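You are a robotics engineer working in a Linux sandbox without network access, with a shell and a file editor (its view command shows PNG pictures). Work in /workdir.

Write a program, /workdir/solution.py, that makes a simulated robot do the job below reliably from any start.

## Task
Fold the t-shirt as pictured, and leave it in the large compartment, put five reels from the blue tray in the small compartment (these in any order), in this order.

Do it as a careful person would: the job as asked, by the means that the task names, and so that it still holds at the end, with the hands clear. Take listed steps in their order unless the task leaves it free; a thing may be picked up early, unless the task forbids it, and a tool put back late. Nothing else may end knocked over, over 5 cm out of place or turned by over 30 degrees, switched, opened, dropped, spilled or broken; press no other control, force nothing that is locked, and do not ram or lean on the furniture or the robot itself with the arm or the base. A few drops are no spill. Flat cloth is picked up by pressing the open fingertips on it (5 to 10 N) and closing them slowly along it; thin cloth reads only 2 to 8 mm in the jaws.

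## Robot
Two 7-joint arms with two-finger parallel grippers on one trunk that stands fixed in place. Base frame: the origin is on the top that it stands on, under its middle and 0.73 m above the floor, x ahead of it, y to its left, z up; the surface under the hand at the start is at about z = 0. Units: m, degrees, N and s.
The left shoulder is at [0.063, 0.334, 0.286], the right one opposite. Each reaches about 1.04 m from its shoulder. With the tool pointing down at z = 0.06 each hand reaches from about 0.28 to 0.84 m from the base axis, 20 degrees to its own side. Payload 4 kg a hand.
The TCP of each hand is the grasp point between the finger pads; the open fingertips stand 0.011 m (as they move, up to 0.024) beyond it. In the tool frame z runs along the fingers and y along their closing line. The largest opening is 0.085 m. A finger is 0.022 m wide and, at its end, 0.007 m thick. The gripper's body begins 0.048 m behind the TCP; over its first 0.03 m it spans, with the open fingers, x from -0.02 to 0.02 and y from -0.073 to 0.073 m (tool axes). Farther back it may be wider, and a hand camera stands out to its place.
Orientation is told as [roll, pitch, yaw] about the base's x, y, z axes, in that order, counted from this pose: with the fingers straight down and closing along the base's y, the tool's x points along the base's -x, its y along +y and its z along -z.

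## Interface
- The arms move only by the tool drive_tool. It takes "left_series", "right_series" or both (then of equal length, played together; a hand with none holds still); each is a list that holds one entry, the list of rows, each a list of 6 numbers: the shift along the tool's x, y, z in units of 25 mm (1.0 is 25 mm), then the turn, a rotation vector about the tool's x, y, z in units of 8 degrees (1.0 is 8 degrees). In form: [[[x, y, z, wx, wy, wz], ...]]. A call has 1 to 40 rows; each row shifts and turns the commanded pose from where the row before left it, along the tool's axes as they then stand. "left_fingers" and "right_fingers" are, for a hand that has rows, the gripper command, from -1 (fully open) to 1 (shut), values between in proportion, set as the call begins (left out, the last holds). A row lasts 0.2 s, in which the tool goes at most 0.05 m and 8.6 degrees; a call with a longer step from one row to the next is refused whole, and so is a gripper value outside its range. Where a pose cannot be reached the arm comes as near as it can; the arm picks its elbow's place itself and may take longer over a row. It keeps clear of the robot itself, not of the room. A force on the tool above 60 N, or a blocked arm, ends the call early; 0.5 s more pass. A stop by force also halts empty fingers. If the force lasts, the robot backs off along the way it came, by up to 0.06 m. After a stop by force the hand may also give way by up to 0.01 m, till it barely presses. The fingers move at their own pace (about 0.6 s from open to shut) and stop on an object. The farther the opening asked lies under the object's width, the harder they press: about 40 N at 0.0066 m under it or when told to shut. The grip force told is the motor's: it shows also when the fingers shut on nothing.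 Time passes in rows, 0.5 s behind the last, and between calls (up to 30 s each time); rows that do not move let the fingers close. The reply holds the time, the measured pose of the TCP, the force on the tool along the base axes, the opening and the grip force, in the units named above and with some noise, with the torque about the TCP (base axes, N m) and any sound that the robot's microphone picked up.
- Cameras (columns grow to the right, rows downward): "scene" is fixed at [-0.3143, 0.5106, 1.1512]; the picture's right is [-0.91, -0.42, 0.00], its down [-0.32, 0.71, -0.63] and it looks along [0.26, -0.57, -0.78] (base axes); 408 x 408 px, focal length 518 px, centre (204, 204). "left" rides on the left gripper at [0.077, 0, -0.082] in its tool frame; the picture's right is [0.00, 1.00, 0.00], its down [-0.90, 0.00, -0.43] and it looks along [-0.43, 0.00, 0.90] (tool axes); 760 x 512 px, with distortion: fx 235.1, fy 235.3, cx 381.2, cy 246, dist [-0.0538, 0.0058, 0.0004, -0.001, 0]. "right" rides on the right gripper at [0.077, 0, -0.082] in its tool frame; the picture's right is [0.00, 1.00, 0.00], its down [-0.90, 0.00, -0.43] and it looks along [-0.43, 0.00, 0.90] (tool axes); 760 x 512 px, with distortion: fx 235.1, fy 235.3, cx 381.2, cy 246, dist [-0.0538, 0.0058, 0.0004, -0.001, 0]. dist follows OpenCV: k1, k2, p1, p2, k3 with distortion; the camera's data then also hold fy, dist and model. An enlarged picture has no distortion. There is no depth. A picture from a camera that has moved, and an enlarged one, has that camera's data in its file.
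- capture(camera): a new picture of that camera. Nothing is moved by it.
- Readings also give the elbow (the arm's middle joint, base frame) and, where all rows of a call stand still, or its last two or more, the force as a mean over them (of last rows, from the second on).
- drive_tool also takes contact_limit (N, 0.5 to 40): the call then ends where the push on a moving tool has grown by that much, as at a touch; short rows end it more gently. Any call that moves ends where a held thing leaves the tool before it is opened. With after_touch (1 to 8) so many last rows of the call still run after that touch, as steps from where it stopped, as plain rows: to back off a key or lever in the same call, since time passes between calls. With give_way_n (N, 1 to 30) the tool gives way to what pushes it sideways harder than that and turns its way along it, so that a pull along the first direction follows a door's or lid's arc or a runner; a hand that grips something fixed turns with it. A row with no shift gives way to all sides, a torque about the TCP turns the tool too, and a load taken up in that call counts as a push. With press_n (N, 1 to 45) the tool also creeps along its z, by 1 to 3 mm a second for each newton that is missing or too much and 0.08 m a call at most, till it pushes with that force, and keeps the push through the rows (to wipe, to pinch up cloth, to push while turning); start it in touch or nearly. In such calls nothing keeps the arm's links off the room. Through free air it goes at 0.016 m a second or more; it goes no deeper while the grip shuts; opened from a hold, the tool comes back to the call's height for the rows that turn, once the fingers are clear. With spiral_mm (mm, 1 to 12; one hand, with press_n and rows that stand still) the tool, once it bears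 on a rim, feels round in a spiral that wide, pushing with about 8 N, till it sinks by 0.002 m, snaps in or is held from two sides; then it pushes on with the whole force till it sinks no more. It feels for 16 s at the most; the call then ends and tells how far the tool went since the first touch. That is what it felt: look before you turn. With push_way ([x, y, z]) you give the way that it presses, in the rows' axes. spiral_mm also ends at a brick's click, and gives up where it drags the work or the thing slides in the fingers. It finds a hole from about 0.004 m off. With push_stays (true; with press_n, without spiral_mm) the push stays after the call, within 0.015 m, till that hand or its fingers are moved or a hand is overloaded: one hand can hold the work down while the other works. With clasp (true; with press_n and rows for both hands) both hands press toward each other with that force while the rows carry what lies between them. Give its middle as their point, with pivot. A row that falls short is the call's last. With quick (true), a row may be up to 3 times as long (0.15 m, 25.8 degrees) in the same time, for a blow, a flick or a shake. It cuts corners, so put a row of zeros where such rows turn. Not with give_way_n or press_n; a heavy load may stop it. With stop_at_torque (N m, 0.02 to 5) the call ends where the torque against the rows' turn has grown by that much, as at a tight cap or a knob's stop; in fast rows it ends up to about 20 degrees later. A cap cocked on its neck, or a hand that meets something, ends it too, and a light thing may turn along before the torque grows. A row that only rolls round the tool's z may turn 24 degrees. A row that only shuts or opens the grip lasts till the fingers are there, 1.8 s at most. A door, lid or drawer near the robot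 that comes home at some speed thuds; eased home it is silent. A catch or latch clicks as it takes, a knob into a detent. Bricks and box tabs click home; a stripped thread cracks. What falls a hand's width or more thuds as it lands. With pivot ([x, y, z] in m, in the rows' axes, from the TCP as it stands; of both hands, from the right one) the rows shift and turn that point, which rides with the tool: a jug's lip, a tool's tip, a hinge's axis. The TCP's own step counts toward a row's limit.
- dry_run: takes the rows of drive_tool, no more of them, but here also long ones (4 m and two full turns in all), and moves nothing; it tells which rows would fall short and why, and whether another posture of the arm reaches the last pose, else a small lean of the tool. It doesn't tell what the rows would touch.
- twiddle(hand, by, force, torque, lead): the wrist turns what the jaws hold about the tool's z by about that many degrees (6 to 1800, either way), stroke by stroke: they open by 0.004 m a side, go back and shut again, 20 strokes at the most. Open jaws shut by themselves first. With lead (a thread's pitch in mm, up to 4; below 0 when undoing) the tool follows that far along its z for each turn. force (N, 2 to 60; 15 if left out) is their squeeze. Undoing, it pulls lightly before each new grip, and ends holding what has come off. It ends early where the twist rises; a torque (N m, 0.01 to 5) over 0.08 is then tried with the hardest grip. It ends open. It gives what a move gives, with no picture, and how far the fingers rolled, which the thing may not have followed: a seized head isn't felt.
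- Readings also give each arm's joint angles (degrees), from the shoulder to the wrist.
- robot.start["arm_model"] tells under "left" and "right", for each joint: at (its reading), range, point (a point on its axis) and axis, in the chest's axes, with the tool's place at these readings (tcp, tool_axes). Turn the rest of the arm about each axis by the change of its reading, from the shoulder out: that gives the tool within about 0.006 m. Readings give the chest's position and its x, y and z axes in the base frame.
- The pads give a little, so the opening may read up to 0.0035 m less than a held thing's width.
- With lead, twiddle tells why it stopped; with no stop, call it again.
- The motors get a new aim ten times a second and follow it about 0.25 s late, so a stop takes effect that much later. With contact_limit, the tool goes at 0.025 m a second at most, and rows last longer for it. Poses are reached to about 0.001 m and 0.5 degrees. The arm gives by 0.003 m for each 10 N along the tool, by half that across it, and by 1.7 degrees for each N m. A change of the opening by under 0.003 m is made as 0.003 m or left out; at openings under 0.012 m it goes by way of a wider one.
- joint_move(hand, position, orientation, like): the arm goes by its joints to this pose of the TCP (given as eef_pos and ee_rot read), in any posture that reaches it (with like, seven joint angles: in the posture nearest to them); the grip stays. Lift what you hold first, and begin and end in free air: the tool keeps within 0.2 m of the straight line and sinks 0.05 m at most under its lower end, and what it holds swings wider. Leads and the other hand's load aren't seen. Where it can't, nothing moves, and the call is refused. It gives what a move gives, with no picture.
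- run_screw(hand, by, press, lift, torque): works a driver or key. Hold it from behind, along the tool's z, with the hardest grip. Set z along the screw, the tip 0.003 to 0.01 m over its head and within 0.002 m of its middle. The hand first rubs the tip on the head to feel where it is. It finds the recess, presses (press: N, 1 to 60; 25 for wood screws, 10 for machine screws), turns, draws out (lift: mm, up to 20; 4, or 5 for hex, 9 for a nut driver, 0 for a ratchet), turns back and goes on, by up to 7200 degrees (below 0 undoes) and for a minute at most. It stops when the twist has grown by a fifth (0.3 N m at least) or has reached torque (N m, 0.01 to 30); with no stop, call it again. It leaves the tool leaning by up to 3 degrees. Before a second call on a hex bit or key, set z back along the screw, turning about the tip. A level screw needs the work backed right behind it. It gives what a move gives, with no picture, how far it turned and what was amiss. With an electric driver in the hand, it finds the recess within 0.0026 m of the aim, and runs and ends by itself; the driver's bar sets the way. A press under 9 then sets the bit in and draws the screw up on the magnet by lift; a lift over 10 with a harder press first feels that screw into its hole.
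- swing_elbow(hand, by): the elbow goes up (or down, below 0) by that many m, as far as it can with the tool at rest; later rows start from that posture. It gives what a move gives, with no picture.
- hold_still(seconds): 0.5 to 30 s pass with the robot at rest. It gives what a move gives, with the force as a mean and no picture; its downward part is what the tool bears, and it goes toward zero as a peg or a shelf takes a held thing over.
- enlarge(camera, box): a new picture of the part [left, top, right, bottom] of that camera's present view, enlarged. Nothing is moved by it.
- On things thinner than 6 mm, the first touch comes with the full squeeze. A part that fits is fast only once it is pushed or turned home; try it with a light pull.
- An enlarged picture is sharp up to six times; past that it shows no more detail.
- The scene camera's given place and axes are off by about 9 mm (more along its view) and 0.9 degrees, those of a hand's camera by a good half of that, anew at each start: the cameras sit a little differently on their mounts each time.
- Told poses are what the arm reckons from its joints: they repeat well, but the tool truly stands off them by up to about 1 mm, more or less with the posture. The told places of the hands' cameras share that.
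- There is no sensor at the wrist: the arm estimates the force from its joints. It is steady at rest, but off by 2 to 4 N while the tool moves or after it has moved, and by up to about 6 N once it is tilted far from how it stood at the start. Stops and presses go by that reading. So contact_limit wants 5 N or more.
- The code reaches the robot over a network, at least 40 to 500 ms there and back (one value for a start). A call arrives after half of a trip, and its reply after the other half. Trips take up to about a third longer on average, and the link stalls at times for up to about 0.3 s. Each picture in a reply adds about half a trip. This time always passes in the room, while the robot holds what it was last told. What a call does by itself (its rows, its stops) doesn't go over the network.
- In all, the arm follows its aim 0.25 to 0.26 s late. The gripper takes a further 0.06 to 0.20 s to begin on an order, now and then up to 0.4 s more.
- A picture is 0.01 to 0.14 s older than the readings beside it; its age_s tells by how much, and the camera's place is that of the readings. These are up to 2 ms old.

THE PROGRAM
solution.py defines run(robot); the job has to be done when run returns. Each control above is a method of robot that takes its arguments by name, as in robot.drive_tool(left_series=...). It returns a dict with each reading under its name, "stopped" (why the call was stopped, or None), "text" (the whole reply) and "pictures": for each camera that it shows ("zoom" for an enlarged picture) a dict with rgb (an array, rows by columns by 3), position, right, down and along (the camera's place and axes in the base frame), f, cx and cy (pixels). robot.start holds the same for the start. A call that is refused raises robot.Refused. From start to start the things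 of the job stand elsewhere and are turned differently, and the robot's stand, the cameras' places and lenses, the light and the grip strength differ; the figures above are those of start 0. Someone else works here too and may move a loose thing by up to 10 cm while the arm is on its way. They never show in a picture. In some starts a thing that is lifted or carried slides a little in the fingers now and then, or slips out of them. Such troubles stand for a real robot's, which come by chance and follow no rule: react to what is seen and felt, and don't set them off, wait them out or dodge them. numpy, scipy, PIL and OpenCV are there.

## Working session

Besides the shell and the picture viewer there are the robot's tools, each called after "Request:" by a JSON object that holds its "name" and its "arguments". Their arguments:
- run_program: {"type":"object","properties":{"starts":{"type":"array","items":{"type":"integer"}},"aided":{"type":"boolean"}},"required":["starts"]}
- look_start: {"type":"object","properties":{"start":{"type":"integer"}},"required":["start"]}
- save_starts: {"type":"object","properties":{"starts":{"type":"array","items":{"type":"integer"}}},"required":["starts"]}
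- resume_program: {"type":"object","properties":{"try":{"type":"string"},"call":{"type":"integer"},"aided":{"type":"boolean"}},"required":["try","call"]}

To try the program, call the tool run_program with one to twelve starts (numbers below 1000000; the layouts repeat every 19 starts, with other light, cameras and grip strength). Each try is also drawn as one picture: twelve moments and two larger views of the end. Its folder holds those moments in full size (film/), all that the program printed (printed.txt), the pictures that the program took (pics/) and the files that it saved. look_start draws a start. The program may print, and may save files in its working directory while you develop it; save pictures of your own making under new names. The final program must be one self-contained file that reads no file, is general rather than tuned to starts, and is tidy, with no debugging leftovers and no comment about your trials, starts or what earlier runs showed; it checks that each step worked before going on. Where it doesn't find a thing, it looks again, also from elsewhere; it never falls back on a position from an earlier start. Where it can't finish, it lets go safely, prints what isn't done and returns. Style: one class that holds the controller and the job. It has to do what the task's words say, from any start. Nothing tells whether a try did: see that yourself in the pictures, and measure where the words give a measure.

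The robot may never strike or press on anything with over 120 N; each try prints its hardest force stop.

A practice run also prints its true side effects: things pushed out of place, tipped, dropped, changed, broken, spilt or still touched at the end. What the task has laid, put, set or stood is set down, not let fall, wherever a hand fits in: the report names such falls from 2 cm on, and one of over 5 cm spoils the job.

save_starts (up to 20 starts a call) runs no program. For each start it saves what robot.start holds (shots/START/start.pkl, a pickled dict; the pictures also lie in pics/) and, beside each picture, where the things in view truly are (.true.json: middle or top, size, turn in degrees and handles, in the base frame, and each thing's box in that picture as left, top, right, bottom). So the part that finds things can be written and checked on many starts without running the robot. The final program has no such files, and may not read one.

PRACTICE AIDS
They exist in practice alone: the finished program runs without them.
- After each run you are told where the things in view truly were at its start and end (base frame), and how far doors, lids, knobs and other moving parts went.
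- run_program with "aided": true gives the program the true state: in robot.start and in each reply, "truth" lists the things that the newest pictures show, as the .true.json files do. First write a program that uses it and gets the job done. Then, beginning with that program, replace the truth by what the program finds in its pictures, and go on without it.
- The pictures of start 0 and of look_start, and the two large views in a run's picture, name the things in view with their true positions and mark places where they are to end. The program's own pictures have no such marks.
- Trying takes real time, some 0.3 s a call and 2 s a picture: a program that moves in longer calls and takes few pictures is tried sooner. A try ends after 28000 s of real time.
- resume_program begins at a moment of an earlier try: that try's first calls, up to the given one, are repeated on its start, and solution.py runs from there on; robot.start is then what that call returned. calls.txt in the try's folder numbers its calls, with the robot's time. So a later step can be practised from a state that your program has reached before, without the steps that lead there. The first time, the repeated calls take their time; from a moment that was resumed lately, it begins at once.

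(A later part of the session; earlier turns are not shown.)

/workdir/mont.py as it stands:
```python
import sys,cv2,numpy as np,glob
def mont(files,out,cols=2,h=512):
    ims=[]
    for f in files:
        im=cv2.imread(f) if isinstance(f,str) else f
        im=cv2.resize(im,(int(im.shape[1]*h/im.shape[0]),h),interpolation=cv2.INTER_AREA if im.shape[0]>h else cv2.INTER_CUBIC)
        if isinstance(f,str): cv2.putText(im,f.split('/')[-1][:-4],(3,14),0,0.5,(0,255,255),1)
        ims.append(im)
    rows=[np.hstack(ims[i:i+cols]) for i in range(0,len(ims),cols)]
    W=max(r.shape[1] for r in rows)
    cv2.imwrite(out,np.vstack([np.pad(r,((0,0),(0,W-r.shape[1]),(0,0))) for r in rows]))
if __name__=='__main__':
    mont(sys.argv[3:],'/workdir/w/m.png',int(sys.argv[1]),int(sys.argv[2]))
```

Request:
{"name": "run_program", "arguments": {"starts": [0,1,3,4,7,8,9,10,12,15,17,18]}}

```text
start 0: the program ran to its end; ended at 18 s after 18 calls; force stops 0; side effects: none; picture: runs/017_start0/film.png
truly, at the start (base frame, m): pink t-shirt middle [0.192, -0.151, 0.032], its own corners (two of the hem, then the upper outer ends) [[0.113, -0.155, 0.001], [0.185, -0.146, 0.001], [0.241, -0.249, 0.001], [0.137, -0.074, 0.001]], the middle of its top edge [0.276, -0.173, 0.005], 21% lying open; reel middle [0.089, 0.185, 0.015], turned 173.0 degrees; small compartment top [0.011, -0.583, 0.004], turned -92.0 degrees; reel middle [0.053, 0.12, 0.015], turned 148.0 degrees; reel middle [0.159, 0.183, 0.015], turned -137.0 degrees; reel middle [0.192, 0.116, 0.015], turned -112.0 degrees; reel middle [0.122, 0.118, 0.015], turned -162.0 degrees; folding leaflet middle [0.509, -0.284, 0.133], turned -86.0 degrees; kit tray middle [0.148, -0.587, 0.011],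 turned -92.0 degrees
truly, at the end (base frame, m): large compartment top [0.187, -0.588, 0.004], turned -92.0 degrees; pink t-shirt middle [0.192, -0.151, 0.032], its own corners (two of the hem, then the upper outer ends) [[0.113, -0.155, 0.001], [0.185, -0.146, 0.001], [0.241, -0.249, 0.001], [0.137, -0.074, 0.001]], the middle of its top edge [0.276, -0.173, 0.005], 21% lying open; reel middle [0.089, 0.185, 0.015], turned 173.0 degrees; small compartment top [0.011, -0.583, 0.004], turned -92.0 degrees; reel middle [0.053, 0.12, 0.015], turned 148.0 degrees; reel middle [0.159, 0.183, 0.015], turned -137.0 degrees; reel middle [0.192, 0.116, 0.015], turned -112.0 degrees; reel middle [0.122, 0.118, 0.015], turned -162.0 degrees; kit tray middle [0.148, -0.587, 0.011], turned -92.0 degrees; blue tray middle [0.123, 0.151, 0.005], turned -92.0 degrees; folding leaflet middle [0.509, -0.284, 0.133], turned -86.0 degrees

start 1: the program ran to its end; ended at 18 s after 18 calls; force stops 0; side effects: none; picture: runs/017_start1/film.png
truly, at the start (base frame, m): large compartment top [0.274, -0.602, 0.004], turned -100.0 degrees; pink t-shirt middle [0.186, -0.169, 0.032], its own corners (two of the hem, then the upper outer ends) [[0.265, -0.164, 0.001], [0.193, -0.174, 0.001], [0.137, -0.071, 0.001], [0.241, -0.246, 0.001]], the middle of its top edge [0.102, -0.147, 0.005], 20% lying open; reel middle [0.122, 0.09, 0.015], turned 155.0 degrees; small compartment top [0.101, -0.57, 0.004], turned -100.0 degrees; reel middle [0.22, 0.165, 0.015], turned -130.0 degrees; reel middle [0.151, 0.158, 0.015], turned -180.0 degrees; reel middle [0.26, 0.102, 0.015], turned -105.0 degrees; reel middle [0.191, 0.096, 0.015], turned -155.0 degrees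; folding leaflet middle [0.467, -0.177, 0.133], turned -90.0 degrees; kit tray middle [0.236, -0.595, 0.011], turned -100.0 degrees
truly, at the end (base frame, m): large compartment top [0.274, -0.602, 0.004], turned -100.0 degrees; pink t-shirt middle [0.186, -0.169, 0.032], its own corners (two of the hem, then the upper outer ends) [[0.265, -0.164, 0.001], [0.193, -0.174, 0.001], [0.137, -0.071, 0.001], [0.241, -0.246, 0.001]], the middle of its top edge [0.102, -0.147, 0.005], 20% lying open; reel middle [0.122, 0.09, 0.015], turned 155.0 degrees; small compartment top [0.101, -0.57, 0.004], turned -100.0 degrees; reel middle [0.22, 0.165, 0.015], turned -130.0 degrees; reel middle [0.151, 0.158, 0.015], turned -180.0 degrees; reel middle [0.26, 0.102, 0.015], turned -105.0 degrees; reel middle [0.191, 0.096, 0.015], turned -155.0 degrees; kit tray middle [0.236, -0.595, 0.011], turned -100.0 degrees; blue tray middle [0.188, 0.129, 0.005], turned -85.0 degrees; folding leaflet middle [0.467, -0.177, 0.133], turned -90.0 degrees

start 3: the program ran to its end; ended at 18 s after 18 calls; force stops 0; side effects: none; picture: runs/017_start3/film.png
truly, at the start (base frame, m): large compartment top [0.233, -0.529, 0.004], turned -82.0 degrees; pink t-shirt middle [0.186, -0.169, 0.032], its own corners (two of the hem, then the upper outer ends) [[0.265, -0.164, 0.001], [0.193, -0.174, 0.001], [0.137, -0.071, 0.001], [0.241, -0.246, 0.001]], the middle of its top edge [0.102, -0.147, 0.005], 20% lying open; reel middle [0.061, 0.152, 0.015], turned 136.0 degrees; reel middle [0.11, 0.208, 0.015], turned 161.0 degrees; reel middle [0.177, 0.191, 0.015], turned -149.0 degrees; reel middle [0.195, 0.119, 0.015], turned -124.0 degrees; reel middle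 [0.128, 0.135, 0.015], turned -174.0 degrees; folding leaflet middle [0.525, -0.19, 0.133], turned -88.0 degrees; kit tray middle [0.194, -0.535, 0.011], turned -82.0 degrees; blue tray middle [0.136, 0.167, 0.005], turned -104.0 degrees
truly, at the end (base frame, m): large compartment top [0.233, -0.529, 0.004], turned -82.0 degrees; pink t-shirt middle [0.186, -0.169, 0.032], its own corners (two of the hem, then the upper outer ends) [[0.265, -0.164, 0.001], [0.193, -0.174, 0.001], [0.137, -0.071, 0.001], [0.241, -0.246, 0.001]], the middle of its top edge [0.102, -0.147, 0.005], 20% lying open; reel middle [0.061, 0.152, 0.015], turned 136.0 degrees; small compartment top [0.058, -0.555, 0.004], turned -82.0 degrees; reel middle [0.11, 0.208, 0.015], turned 161.0 degrees; reel middle [0.177, 0.191, 0.015], turned -149.0 degrees; reel middle [0.195, 0.119, 0.015], turned -124.0 degrees; reel middle [0.128, 0.135, 0.015], turned -174.0 degrees; kit tray middle [0.194, -0.535, 0.011], turned -82.0 degrees; blue tray middle [0.136, 0.167, 0.005], turned -104.0 degrees; folding leaflet middle [0.525, -0.19, 0.133], turned -88.0 degrees

start 4: the program ran to its end; ended at 20 s after 18 calls; force stops 0; side effects: none; picture: runs/017_start4/film.png
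truly, at the start (base frame, m): large compartment top [0.245, -0.592, 0.004], turned -90.0 degrees; pink t-shirt middle [0.186, -0.169, 0.032], its own corners (two of the hem, then the upper outer ends) [[0.265, -0.165, 0.001], [0.193, -0.174, 0.001], [0.137, -0.071, 0.001], [0.241, -0.246, 0.001]], the middle of its top edge [0.102, -0.147, 0.005], 20% lying open; reel middle [0.232, 0.114, 0.015], turned -110.0 degrees; small compartment top [0.069, -0.592, 0.004], turned -90.0 degrees; reel middle [0.163, 0.114, 0.015], turned -160.0 degrees; reel middle [0.128, 0.18, 0.015], turned 175.0 degrees; reel middle [0.198, 0.18, 0.015], turned -135.0 degrees; folding leaflet middle [0.518, -0.234, 0.133], turned -98.0 degrees; kit tray middle [0.206, -0.592, 0.011], turned -90.0 degrees; blue tray middle [0.163, 0.147, 0.005], turned -90.0 degrees
truly, at the end (base frame, m): large compartment top [0.245, -0.592, 0.004], turned -90.0 degrees; pink t-shirt middle [0.186, -0.169, 0.032], its own corners (two of the hem, then the upper outer ends) [[0.265, -0.165, 0.001], [0.193, -0.174, 0.001], [0.137, -0.071, 0.001], [0.241, -0.246, 0.001]], the middle of its top edge [0.102, -0.147, 0.005], 20% lying open; reel middle [0.232, 0.114, 0.015], turned -110.0 degrees; small compartment top [0.069, -0.592, 0.004], turned -90.0 degrees; reel middle [0.163, 0.114, 0.015], turned -160.0 degrees; reel middle [0.128, 0.18, 0.015], turned 175.0 degrees; reel middle [0.094, 0.114, 0.015], turned 150.0 degrees; reel middle [0.198, 0.18, 0.015], turned -135.0 degrees; kit tray middle [0.206, -0.592, 0.011], turned -90.0 degrees; blue tray middle [0.163, 0.147, 0.005], turned -90.0 degrees; folding leaflet middle [0.518, -0.234, 0.133], turned -98.0 degrees

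start 7: the program ran to its end; ended at 19 s after 18 calls; force stops 0; side effects: none; picture: runs/017_start7/film.png
truly, at the start (base frame, m): large compartment top [0.263, -0.609, 0.004], turned -91.0 degrees; pink t-shirt middle [0.186, -0.169, 0.032], its own corners (two of the hem, then the upper outer ends) [[0.265, -0.164, 0.001], [0.193, -0.174, 0.001], [0.137, -0.071, 0.001], [0.241, -0.246, 0.001]], the middle of its top edge [0.102, -0.147, 0.005], 20% lying open; reel middle [0.259, 0.098, 0.015], turned -135.0 degrees; reel middle [0.133, 0.156, 0.015], turned 125.0 degrees; reel middle [0.196, 0.127, 0.015], turned 175.0 degrees; reel middle [0.192, 0.202, 0.015], turned 150.0 degrees; reel middle [0.255, 0.173, 0.015], turned -160.0 degrees; folding leaflet middle [0.487, -0.19, 0.133], turned -88.0 degrees; kit tray middle [0.224, -0.608, 0.011], turned -91.0 degrees
truly, at the end (base frame, m): large compartment top [0.263, -0.609, 0.004], turned -91.0 degrees; pink t-shirt middle [0.186, -0.169, 0.032], its own corners (two of the hem, then the upper outer ends) [[0.265, -0.164, 0.001], [0.193, -0.174, 0.001], [0.137, -0.071, 0.001], [0.241, -0.246, 0.001]], the middle of its top edge [0.102, -0.147, 0.005], 20% lying open; reel middle [0.259, 0.098, 0.015], turned -135.0 degrees; small compartment top [0.087, -0.606, 0.004], turned -91.0 degrees; reel middle [0.133, 0.156, 0.015], turned 125.0 degrees; reel middle [0.196, 0.127, 0.015], turned 175.0 degrees; reel middle [0.192, 0.202, 0.015], turned 150.0 degrees; reel middle [0.255, 0.173, 0.015], turned -160.0 degrees; blue tray middle [0.21, 0.157, 0.005], turned -115.0 degrees; kit tray middle [0.224, -0.608, 0.011], turned -91.0 degrees; folding leaflet middle [0.487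, -0.19, 0.133], turned -88.0 degrees

start 8: the program ran to its end; ended at 24 s after 18 calls; force stops 0; side effects: none; picture: runs/017_start8/film.png
truly, at the start (base frame, m): large compartment top [0.233, -0.558, 0.004], turned -93.0 degrees; pink t-shirt middle [0.186, -0.169, 0.032], its own corners (two of the hem, then the upper outer ends) [[0.265, -0.165, 0.001], [0.193, -0.174, 0.001], [0.137, -0.071, 0.001], [0.241, -0.246, 0.001]], the middle of its top edge [0.102, -0.147, 0.005], 20% lying open; reel middle [0.091, 0.098, 0.015], turned 149.0 degrees; small compartment top [0.057, -0.549, 0.004], turned -93.0 degrees; reel middle [0.23, 0.095, 0.015], turned -111.0 degrees; reel middle [0.127, 0.163, 0.015], turned 174.0 degrees; reel middle [0.196, 0.162, 0.015], turned -136.0 degrees; reel middle [0.16, 0.096, 0.015], turned -161.0 degrees; folding leaflet middle [0.45, -0.158, 0.133], turned -78.0 degrees; blue tray middle [0.161, 0.129, 0.005], turned -91.0 degrees; kit tray middle [0.194, -0.556, 0.011], turned -93.0 degrees
truly, at the end (base frame, m): large compartment top [0.233, -0.558, 0.004], turned -93.0 degrees; pink t-shirt middle [0.186, -0.169, 0.032], its own corners (two of the hem, then the upper outer ends) [[0.265, -0.165, 0.001], [0.193, -0.174, 0.001], [0.137, -0.071, 0.001], [0.241, -0.246, 0.001]], the middle of its top edge [0.102, -0.147, 0.005], 20% lying open; reel middle [0.091, 0.098, 0.015], turned 149.0 degrees; small compartment top [0.057, -0.549, 0.004], turned -93.0 degrees; reel middle [0.23, 0.095, 0.015], turned -111.0 degrees; reel middle [0.127, 0.163, 0.015], turned 174.0 degrees; reel middle [0.196, 0.162, 0.015], turned -136.0 degrees; reel middle [0.16, 0.096, 0.015], turned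 -161.0 degrees; kit tray middle [0.194, -0.556, 0.011], turned -93.0 degrees; blue tray middle [0.161, 0.129, 0.005], turned -91.0 degrees; folding leaflet middle [0.45, -0.158, 0.133], turned -78.0 degrees

start 9: the program ran to its end; ended at 17 s after 18 calls; force stops 0; side effects: none; picture: runs/017_start9/film.png
truly, at the start (base frame, m): large compartment top [0.22, -0.566, 0.004], turned -77.0 degrees; pink t-shirt middle [0.186, -0.169, 0.032], its own corners (two of the hem, then the upper outer ends) [[0.265, -0.164, 0.001], [0.193, -0.174, 0.001], [0.137, -0.071, 0.001], [0.241, -0.246, 0.001]], the middle of its top edge [0.102, -0.147, 0.005], 20% lying open; reel middle [0.2, 0.21, 0.015], turned 167.0 degrees; reel middle [0.293, 0.13, 0.015], turned -118.0 degrees; reel middle [0.225, 0.14, 0.015], turned -168.0 degrees; reel middle [0.156, 0.15, 0.015], turned 142.0 degrees; reel middle [0.268, 0.2, 0.015], turned -143.0 degrees; folding leaflet middle [0.521, -0.196, 0.133], turned -97.0 degrees; blue tray middle [0.229, 0.173, 0.005], turned -98.0 degrees
truly, at the end (base frame, m): large compartment top [0.22, -0.566, 0.004], turned -77.0 degrees; pink t-shirt middle [0.186, -0.169, 0.032], its own corners (two of the hem, then the upper outer ends) [[0.265, -0.164, 0.001], [0.193, -0.174, 0.001], [0.137, -0.071, 0.001], [0.241, -0.246, 0.001]], the middle of its top edge [0.102, -0.147, 0.005], 20% lying open; reel middle [0.2, 0.21, 0.015], turned 167.0 degrees; small compartment top [0.048, -0.605, 0.004], turned -77.0 degrees; reel middle [0.293, 0.13, 0.015], turned -118.0 degrees; reel middle [0.225, 0.14, 0.015], turned -168.0 degrees; reel middle [0.156, 0.15, 0.015], turned 142.0 degrees; reel middle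 [0.268, 0.2, 0.015], turned -143.0 degrees; blue tray middle [0.229, 0.173, 0.005], turned -98.0 degrees; kit tray middle [0.182, -0.575, 0.011], turned -77.0 degrees; folding leaflet middle [0.521, -0.196, 0.133], turned -97.0 degrees

start 10: the program ran to its end; ended at 13 s after 18 calls; force stops 0; side effects: none; picture: runs/017_start10/film.png
truly, at the start (base frame, m): large compartment top [0.197, -0.597, 0.004], turned -92.0 degrees; pink t-shirt middle [0.186, -0.169, 0.032], its own corners (two of the hem, then the upper outer ends) [[0.265, -0.164, 0.001], [0.193, -0.174, 0.001], [0.137, -0.071, 0.001], [0.241, -0.246, 0.001]], the middle of its top edge [0.102, -0.147, 0.005], 20% lying open; reel middle [0.287, 0.09, 0.015], turned -140.0 degrees; small compartment top [0.021, -0.592, 0.004], turned -92.0 degrees; reel middle [0.166, 0.159, 0.015], turned 120.0 degrees; reel middle [0.289, 0.164, 0.015], turned -165.0 degrees; reel middle [0.227, 0.124, 0.015], turned 170.0 degrees; reel middle [0.229, 0.199, 0.015], turned 145.0 degrees; folding leaflet middle [0.506, -0.204, 0.133], turned -85.0 degrees; blue tray middle [0.243, 0.153, 0.005], turned -120.0 degrees
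truly, at the end (base frame, m): large compartment top [0.197, -0.597, 0.004], turned -92.0 degrees; pink t-shirt middle [0.186, -0.169, 0.032], its own corners (two of the hem, then the upper outer ends) [[0.265, -0.164, 0.001], [0.193, -0.174, 0.001], [0.137, -0.071, 0.001], [0.241, -0.246, 0.001]], the middle of its top edge [0.102, -0.147, 0.005], 20% lying open; reel middle [0.287, 0.09, 0.015], turned -140.0 degrees; small compartment top [0.021, -0.592, 0.004], turned -92.0 degrees; reel middle [0.166, 0.159, 0.015], turned 120.0 degrees; reel middle [0.289, 0.164, 0.015], turned -165.0 degrees; reel middle [0.227, 0.124, 0.015], turned 170.0 degrees; reel middle [0.229, 0.199, 0.015], turned 145.0 degrees; blue tray middle [0.243, 0.153, 0.005], turned -120.0 degrees; kit tray middle [0.158, -0.596, 0.011], turned -92.0 degrees; folding leaflet middle [0.506, -0.204, 0.133], turned -85.0 degrees

start 12: the program ran to its end; ended at 20 s after 18 calls; force stops 0; side effects: none; picture: runs/017_start12/film.png
truly, at the start (base frame, m): pink t-shirt middle [0.186, -0.169, 0.032], its own corners (two of the hem, then the upper outer ends) [[0.265, -0.164, 0.001], [0.193, -0.174, 0.001], [0.137, -0.071, 0.001], [0.241, -0.246, 0.001]], the middle of its top edge [0.102, -0.147, 0.005], 20% lying open; reel middle [0.283, 0.111, 0.015], turned -122.0 degrees; small compartment top [0.05, -0.585, 0.004], turned -97.0 degrees; reel middle [0.195, 0.197, 0.015], turned 163.0 degrees; reel middle [0.263, 0.183, 0.015], turned -147.0 degrees; reel middle [0.215, 0.126, 0.015], turned -172.0 degrees; reel middle [0.147, 0.14, 0.015], turned 138.0 degrees; folding leaflet middle [0.502, -0.223, 0.133], turned -85.0 degrees; blue tray middle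 [0.222, 0.158, 0.005], turned -102.0 degrees
truly, at the end (base frame, m): large compartment top [0.224, -0.607, 0.004], turned -97.0 degrees; pink t-shirt middle [0.186, -0.169, 0.032], its own corners (two of the hem, then the upper outer ends) [[0.265, -0.164, 0.001], [0.193, -0.174, 0.001], [0.137, -0.071, 0.001], [0.241, -0.246, 0.001]], the middle of its top edge [0.102, -0.147, 0.005], 20% lying open; reel middle [0.283, 0.111, 0.015], turned -122.0 degrees; small compartment top [0.05, -0.585, 0.004], turned -97.0 degrees; reel middle [0.195, 0.197, 0.015], turned 163.0 degrees; reel middle [0.263, 0.183, 0.015], turned -147.0 degrees; reel middle [0.215, 0.126, 0.015], turned -172.0 degrees; reel middle [0.147, 0.14, 0.015], turned 138.0 degrees; blue tray middle [0.222, 0.158, 0.005], turned -102.0 degrees; kit tray middle [0.186, -0.602, 0.011], turned -97.0 degrees; folding leaflet middle [0.502, -0.223, 0.133], turned -85.0 degrees

start 15: the program ran to its end; ended at 22 s after 18 calls; force stops 0; side effects: none; picture: runs/017_start15/film.png
truly, at the start (base frame, m): pink t-shirt middle [0.186, -0.169, 0.032], its own corners (two of the hem, then the upper outer ends) [[0.265, -0.164, 0.001], [0.193, -0.174, 0.001], [0.137, -0.071, 0.001], [0.241, -0.246, 0.001]], the middle of its top edge [0.102, -0.147, 0.005], 20% lying open; reel middle [0.12, 0.141, 0.015], turned 151.0 degrees; small compartment top [0.01, -0.603, 0.004], turned -89.0 degrees; reel middle [0.259, 0.144, 0.015], turned -109.0 degrees; reel middle [0.223, 0.209, 0.015], turned -134.0 degrees; reel middle [0.154, 0.208, 0.015], turned 176.0 degrees; reel middle [0.19, 0.143, 0.015], turned -159.0 degrees; folding leaflet middle [0.509, -0.278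, 0.133], turned -85.0 degrees
truly, at the end (base frame, m): large compartment top [0.186, -0.601, 0.004], turned -89.0 degrees; pink t-shirt middle [0.186, -0.169, 0.032], its own corners (two of the hem, then the upper outer ends) [[0.265, -0.164, 0.001], [0.193, -0.174, 0.001], [0.137, -0.071, 0.001], [0.241, -0.246, 0.001]], the middle of its top edge [0.102, -0.147, 0.005], 20% lying open; reel middle [0.12, 0.141, 0.015], turned 151.0 degrees; small compartment top [0.01, -0.603, 0.004], turned -89.0 degrees; reel middle [0.259, 0.144, 0.015], turned -109.0 degrees; reel middle [0.223, 0.209, 0.015], turned -134.0 degrees; reel middle [0.154, 0.208, 0.015], turned 176.0 degrees; reel middle [0.19, 0.143, 0.015], turned -159.0 degrees; blue tray middle [0.189, 0.176, 0.005], turned -89.0 degrees; kit tray middle [0.147, -0.601, 0.011], turned -89.0 degrees; folding leaflet middle [0.509, -0.278, 0.133], turned -85.0 degrees

start 17: the program ran to its end; ended at 22 s after 18 calls; force stops 0; side effects: none; picture: runs/017_start17/film.png
truly, at the start (base frame, m): large compartment top [0.261, -0.566, 0.004], turned -82.0 degrees; pink t-shirt middle [0.192, -0.151, 0.032], its own corners (two of the hem, then the upper outer ends) [[0.113, -0.155, 0.001], [0.185, -0.146, 0.001], [0.241, -0.249, 0.001], [0.137, -0.074, 0.001]], the middle of its top edge [0.276, -0.173, 0.005], 21% lying open; reel middle [0.183, 0.122, 0.015], turned 180.0 degrees; reel middle [0.238, 0.172, 0.015], turned -155.0 degrees; reel middle [0.118, 0.146, 0.015], turned 130.0 degrees; reel middle [0.173, 0.196, 0.015], turned 155.0 degrees; reel middle [0.248, 0.099, 0.015], turned -130.0 degrees; folding leaflet middle [0.456, -0.146, 0.133], turned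 -90.0 degrees; kit tray middle [0.222, -0.571, 0.011], turned -82.0 degrees
truly, at the end (base frame, m): large compartment top [0.261, -0.566, 0.004], turned -82.0 degrees; pink t-shirt middle [0.192, -0.151, 0.032], its own corners (two of the hem, then the upper outer ends) [[0.113, -0.155, 0.001], [0.185, -0.146, 0.001], [0.241, -0.249, 0.001], [0.137, -0.074, 0.001]], the middle of its top edge [0.276, -0.173, 0.005], 21% lying open; reel middle [0.183, 0.122, 0.015], turned 180.0 degrees; small compartment top [0.087, -0.591, 0.004], turned -82.0 degrees; reel middle [0.238, 0.172, 0.015], turned -155.0 degrees; reel middle [0.118, 0.146, 0.015], turned 130.0 degrees; reel middle [0.173, 0.196, 0.015], turned 155.0 degrees; reel middle [0.248, 0.099, 0.015], turned -130.0 degrees; kit tray middle [0.222, -0.571, 0.011], turned -82.0 degrees; blue tray middle [0.194, 0.153, 0.005], turned -110.0 degrees; folding leaflet middle [0.456, -0.146, 0.133], turned -90.0 degrees

start 18: the program ran to its end; ended at 17 s after 18 calls; force stops 0; side effects: none; picture: runs/017_start18/film.png
truly, at the start (base frame, m): large compartment top [0.267, -0.583, 0.004], turned -79.0 degrees; pink t-shirt middle [0.192, -0.151, 0.032], its own corners (two of the hem, then the upper outer ends) [[0.113, -0.155, 0.001], [0.185, -0.146, 0.001], [0.241, -0.249, 0.001], [0.137, -0.074, 0.001]], the middle of its top edge [0.276, -0.173, 0.005], 21% lying open; reel middle [0.222, 0.189, 0.015], turned -126.0 degrees; small compartment top [0.094, -0.617, 0.004], turned -79.0 degrees; reel middle [0.266, 0.129, 0.015], turned -101.0 degrees; reel middle [0.154, 0.179, 0.015], turned -176.0 degrees; reel middle [0.198, 0.119, 0.015], turned -151.0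 degrees; reel middle [0.129, 0.108, 0.015], turned 159.0 degrees; folding leaflet middle [0.496, -0.149, 0.133], turned -105.0 degrees; kit tray middle [0.228, -0.591, 0.011], turned -79.0 degrees
truly, at the end (base frame, m): large compartment top [0.267, -0.583, 0.004], turned -79.0 degrees; pink t-shirt middle [0.192, -0.151, 0.032], its own corners (two of the hem, then the upper outer ends) [[0.113, -0.155, 0.001], [0.185, -0.146, 0.001], [0.241, -0.249, 0.001], [0.137, -0.074, 0.001]], the middle of its top edge [0.276, -0.173, 0.005], 21% lying open; reel middle [0.222, 0.189, 0.015], turned -126.0 degrees; small compartment top [0.094, -0.617, 0.004], turned -79.0 degrees; reel middle [0.266, 0.129, 0.015], turned -101.0 degrees; reel middle [0.154, 0.179, 0.015], turned -176.0 degrees; reel middle [0.198, 0.119, 0.015], turned -151.0 degrees; reel middle [0.129, 0.108, 0.015], turned 159.0 degrees; kit tray middle [0.228, -0.591, 0.011], turned -79.0 degrees; blue tray middle [0.193, 0.151, 0.005], turned -81.0 degrees; folding leaflet middle [0.496, -0.149, 0.133], turned -105.0 degrees
```

```bash
cd /workdir; cat runs/017_start0/log.txt; grep -l "stopped\|!!" runs/017*/log.txt; python3 mont.py 4 300 $(ls runs/017_start8/pics/*_left.png | tail -6)  $(ls runs/017_start8/pics/*_right.png | tail -6)
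```

```text
#1 3s l [330,170,330] [0,0,0] F[0,-1,-1] g85.3 0 q[32,0,1,101,0,77,149] 
#1 3s r [330,-521,330] [0,0,0] F[-1,2,1] g85.3 0 q[-1,2,35,100,-1,77,-142] 
#4 6s l [300,120,260] [-19,-4,55] F[2,0,2] g85.3 0 q[14,-7,-29,125,3,43,79] 
#4 6s r [300,-519,260] [25,0,-55] F[-3,0,1] g85.3 0 q[-17,3,49,119,-29,66,-154] 
#7 11s l [360,80,360] [17,12,110] F[0,-1,0] g85.3 0 q[9,12,-18,86,-17,84,47] 
#7 11s r [359,-480,360] [-17,13,-110] F[-1,2,-2] g85.3 0 q[-63,22,-45,79,3,101,90] 
#10 14s l [299,140,220] [-7,4,165] F[0,-2,0] g85.3 0 q[65,6,21,118,6,56,-32] 
#10 14s r [299,-540,220] [7,3,-165] F[-2,1,2] g85.3 0 q[-71,4,-32,121,5,48,50] 
#13 16s l [330,100,330] [23,-4,-140] F[2,-2,2] g85.3 0 q[58,-9,23,114,-7,53,-72] 
#13 16s r [330,-499,330] [-23,-4,140] F[-1,0,2] g85.3 0 q[-74,6,-24,100,-19,81,14] 
#16 17s l [300,100,330] [0,18,180] F[0,-2,2] g85.3 0 q[66,-4,8,109,17,66,-63] 
#16 17s r [300,-500,330] [0,17,180] F[-1,1,2] g85.3 0 q[-70,-11,-16,114,-18,67,60] 
```

View /workdir/w/m.png

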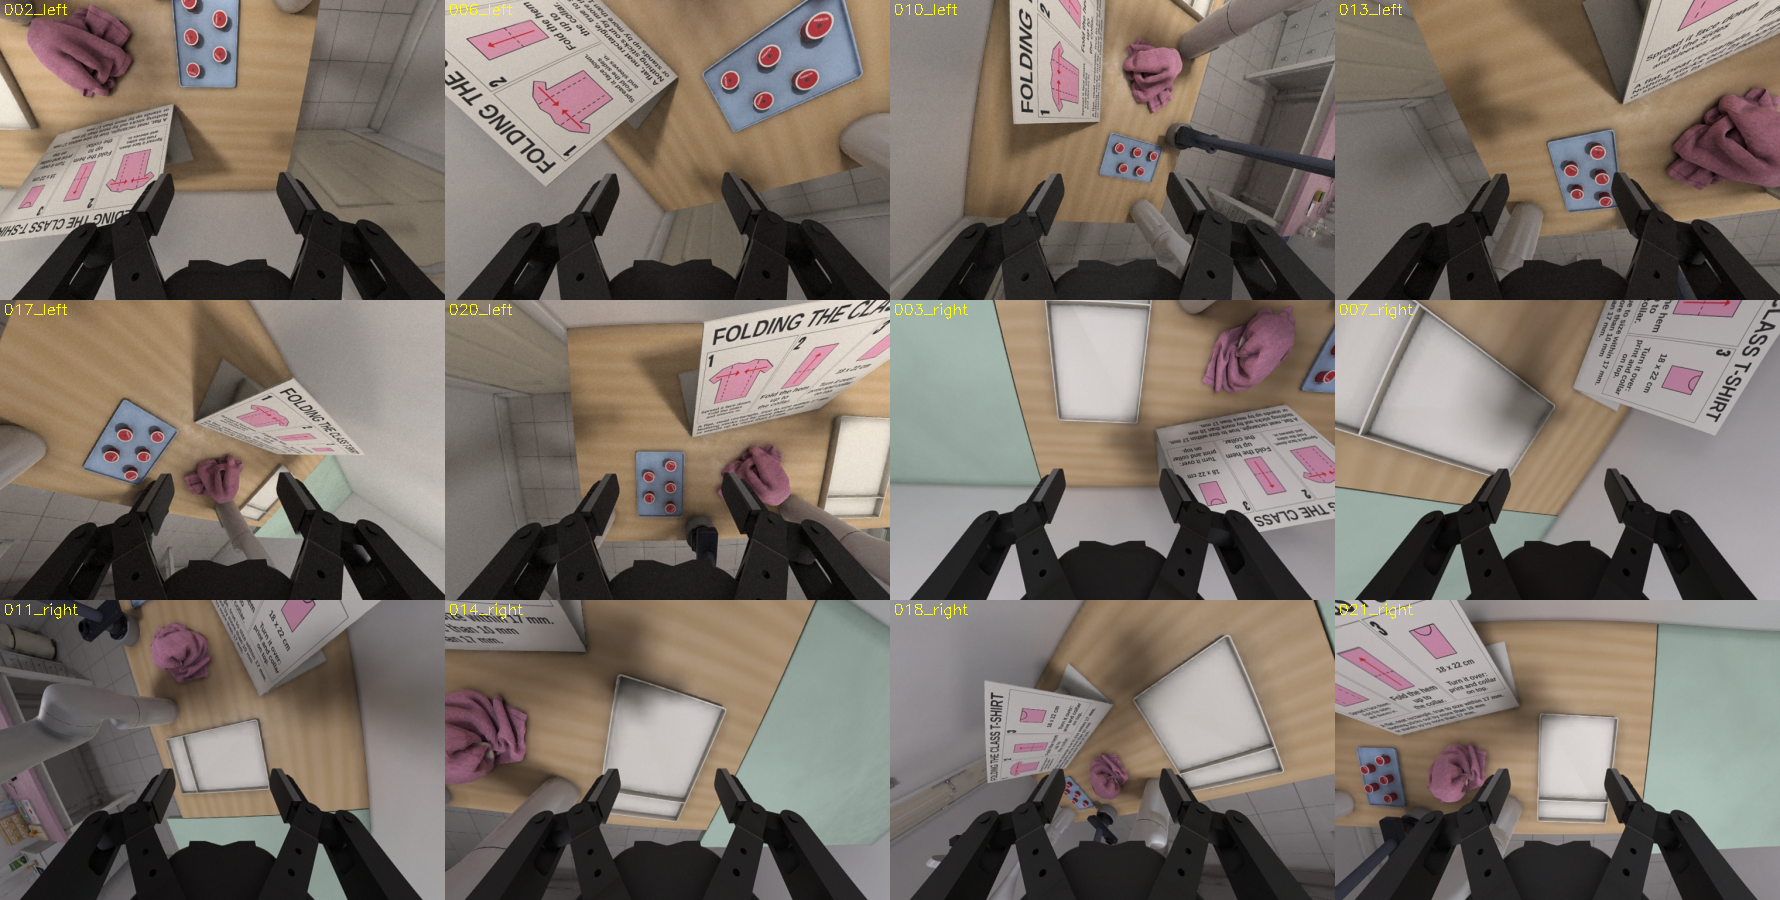

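```bash
cd /workdir; ls; wc -l src/*.py dev.py exp*.py; cat src/00_head.py src/10_view.py
```

```text
__pycache__
dev.py
exp1.py
exp10.py
exp2.py
exp3.py
exp4.py
exp5.py
exp6.py
exp7.py
exp8.py
exp9.py
kin.py
lib.py
mont.py
pics
runs
shots
show.sh
solution.py
src
start0
w
  115 src/00_head.py
   67 src/10_view.py
  150 src/50_motion.py
   70 src/55_posture.py
   61 dev.py
   49 exp1.py
   13 exp10.py
   74 exp2.py
   19 exp3.py
   18 exp4.py
   24 exp5.py
   28 exp6.py
   32 exp7.py
   26 exp8.py
   37 exp9.py
  783 total
"""Spread and fold a t-shirt, lay it in the kit tray, then move five reels into the tray."""
import cv2
import numpy as np
from scipy import ndimage
from scipy.optimize import least_squares, minimize
from scipy.spatial.transform import Rotation

HANDS = ("left", "right")
SIDE = {"left": 1.0, "right": -1.0}
DOWN = np.diag([-1.0, 1.0, -1.0])   # tool axes with the fingers straight down
UP = np.array([0.0, 0.0, 1.0])
UPPER_ARM, FOREARM = 0.421, 0.314
WRIST = 0.31                        # from the wrist joint to the TCP
OPEN = 0.085                        # largest opening of the jaws
WALL = 0.65                         # x of the wall behind the bench


class Failed(Exception):
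    """A step did not work out."""


# ---------------------------------------------------------------- geometry

def unit(v):
    v = np.asarray(v, float)
    return v / max(np.linalg.norm(v), 1e-12)


def at(xy, z):
    return np.array([xy[0], xy[1], z], float)


def heading(degrees):
    return np.array([np.cos(np.radians(degrees)), np.sin(np.radians(degrees))])


def bearing(v):
    return float(np.degrees(np.arctan2(v[1], v[0])))


def left_of(v):
    return np.array([-v[1], v[0]], float)


def turn(axis, degrees):
    """Rotation matrix about a unit axis."""
    x, y, z = axis
    k = np.array([[0, -z, y], [z, 0, -x], [-y, x, 0]])
    a = np.radians(degrees)
    return np.eye(3) + np.sin(a) * k + (1 - np.cos(a)) * k @ k


def rpy(roll=0.0, pitch=0.0, yaw=0.0):
    return Rotation.from_euler("xyz", [roll, pitch, yaw], degrees=True).as_matrix() @ DOWN


def tool(along, closing):
    """Tool axes from the way the fingers point and their closing line."""
    z = unit(along)
    y = np.asarray(closing, float)
    y = unit(y - z * (y @ z))
    return np.column_stack([np.cross(y, z), y, z])


def rotvec(matrix):
    return Rotation.from_matrix(matrix).as_rotvec()


def tip_length(gap):
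    """How far the fingertips stand beyond the TCP at this opening."""
    return float(np.interp(gap, [0.0, 0.02, 0.043, 0.06, 0.075, OPEN],
                           [0.0243, 0.0238, 0.0217, 0.0187, 0.0148, 0.011]))


def wall_room(tcp, rot):
    """Room (m) left between the wall and the gripper with its camera."""
    parts = [([0.077, 0, -0.082], 0.04), ([0, 0.05, -0.06], 0.028), ([0, -0.05, -0.06], 0.028),
             ([0, 0, -WRIST], 0.055)]
    return min(WALL - (tcp + rot @ centre)[0] - radius for centre, radius in parts)


def project(cam, points):
    """Pixels of points given in the base frame."""
    d = np.asarray(points, float) - cam["position"]
    depth = np.maximum(d @ cam["along"], 1e-4)
    x, y = d @ cam["right"] / depth, d @ cam["down"] / depth
    if cam.get("dist") is not None:
        k1, k2, p1, p2, k3 = cam["dist"]
        r2 = np.minimum(x * x + y * y, 9.0)
        g = 1 + r2 * (k1 + r2 * (k2 + r2 * k3))
        x, y = (x * g + 2 * p1 * x * y + p2 * (r2 + 2 * x * x),
                y * g + p1 * (r2 + 2 * y * y) + 2 * p2 * x * y)
    return np.stack([cam["cx"] + cam["f"] * x, cam["cy"] + cam.get("fy", cam["f"]) * y], -1)


def rays(cam, pixels):
    """Lines of sight of pixels, in the base frame."""
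    pixels = np.asarray(pixels, float)
    x0 = (pixels[..., 0] - cam["cx"]) / cam["f"]
    y0 = (pixels[..., 1] - cam["cy"]) / cam.get("fy", cam["f"])
    x, y = x0, y0
    if cam.get("dist") is not None:
        k1, k2, p1, p2, k3 = cam["dist"]
        for _ in range(10):
            r2 = x * x + y * y
            g = 1 + r2 * (k1 + r2 * (k2 + r2 * k3))
            x, y = ((x0 - 2 * p1 * x * y - p2 * (r2 + 2 * x * x)) / g,
                    (y0 - p1 * (r2 + 2 * y * y) - 2 * p2 * x * y) / g)
    return x[..., None] * cam["right"] + y[..., None] * cam["down"] + cam["along"]


def on_plane(cam, pixels, z=0.0):
    d = rays(cam, pixels)
    return cam["position"] + d * ((z - cam["position"][2]) / d[..., 2])[..., None]


# ---------------------------------------------------------------- seeing

def chroma(rgb, blur=1.0):
    """Log red/green and log blue/green: nearly the same in light and in shade."""
    log = np.log(cv2.GaussianBlur(rgb.astype(np.float32), (0, 0), blur) + 4)
    return np.dstack([log[..., 0] - log[..., 1], log[..., 2] - log[..., 1]])


def disc(radius):
    return cv2.getStructuringElement(cv2.MORPH_ELLIPSE, (2 * int(radius) + 1,) * 2)


def opened(mask, radius):
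    return cv2.morphologyEx(mask.astype(np.uint8), cv2.MORPH_OPEN, disc(radius)) > 0


def closed(mask, radius):
    return cv2.morphologyEx(mask.astype(np.uint8), cv2.MORPH_CLOSE, disc(radius)) > 0


def largest(mask):
    count, labels, stats, _ = cv2.connectedComponentsWithStats(mask.astype(np.uint8))
    return labels == 1 + np.argmax(stats[1:, cv2.CC_STAT_AREA]) if count > 1 else mask.astype(bool)


class TopView:
    """A picture redrawn as seen from straight above, on the level plane at height z."""

    def __init__(self, cam, wood, area=(0.0, 0.66, -0.62, 0.36), z=0.003, res=0.001):
        self.cam, self.z, self.res = cam, z, res
        self.corner = np.array([area[1], area[3]])
        x, y = np.meshgrid(np.arange(area[1], area[0], -res), np.arange(area[3], area[2], -res), indexing="ij")
        self.grid = np.dstack([x, y])
        pixels = project(cam, np.dstack([x, y, np.full_like(x, z)])).astype(np.float32)
        height, width = cam["rgb"].shape[:2]
        self.seen = ((pixels > 0.5) & (pixels < [width - 1.5, height - 1.5])).all(-1)
        self.rgb = cv2.remap(cam["rgb"], pixels[..., 0], pixels[..., 1], cv2.INTER_CUBIC,
                             borderMode=cv2.BORDER_REPLICATE)
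        self.light = cv2.GaussianBlur(self.rgb.astype(np.float32).mean(-1), (0, 0), 1.0)
        self.tint = chroma(self.rgb, 1.2) - wood

    def xy(self, cells):
        return self.corner - np.asarray(cells, float) * self.res

    def cell(self, xy):
        return (self.corner - np.asarray(xy, float)) / self.res

    def sample(self, image, xy):
        cells = np.moveaxis(self.cell(xy), -1, 0)
        return ndimage.map_coordinates(image.astype(np.float32, copy=False), cells, order=1, mode="nearest")

    def outline(self, mask):
        """The border of a region as a closed chain of points."""
        chains = cv2.findContours(mask.astype(np.uint8), cv2.RETR_EXTERNAL, cv2.CHAIN_APPROX_NONE)[0]
        return self.xy(max(chains, key=len)[:, 0, ::-1])

    def pink(self):
        red, blue = self.tint[..., 0], self.tint[..., 1]
        return self.seen & (red > 0.06) & (red < 0.75) & (blue + 0.4 * red > 0.36) & (blue > 0.6 * red + 0.05)

    def cloth(self):
        """The shirt's region, with its print."""
        pink = largest(opened(self.pink(), 0.003 / self.res))
        pale = (self.tint[..., 0] < -0.08) & (self.tint[..., 1] > 0.12) & closed(pink, 0.03 / self.res)
        return ndimage.binary_fill_holes(largest(closed(pink | pale, 0.002 / self.res)))
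```

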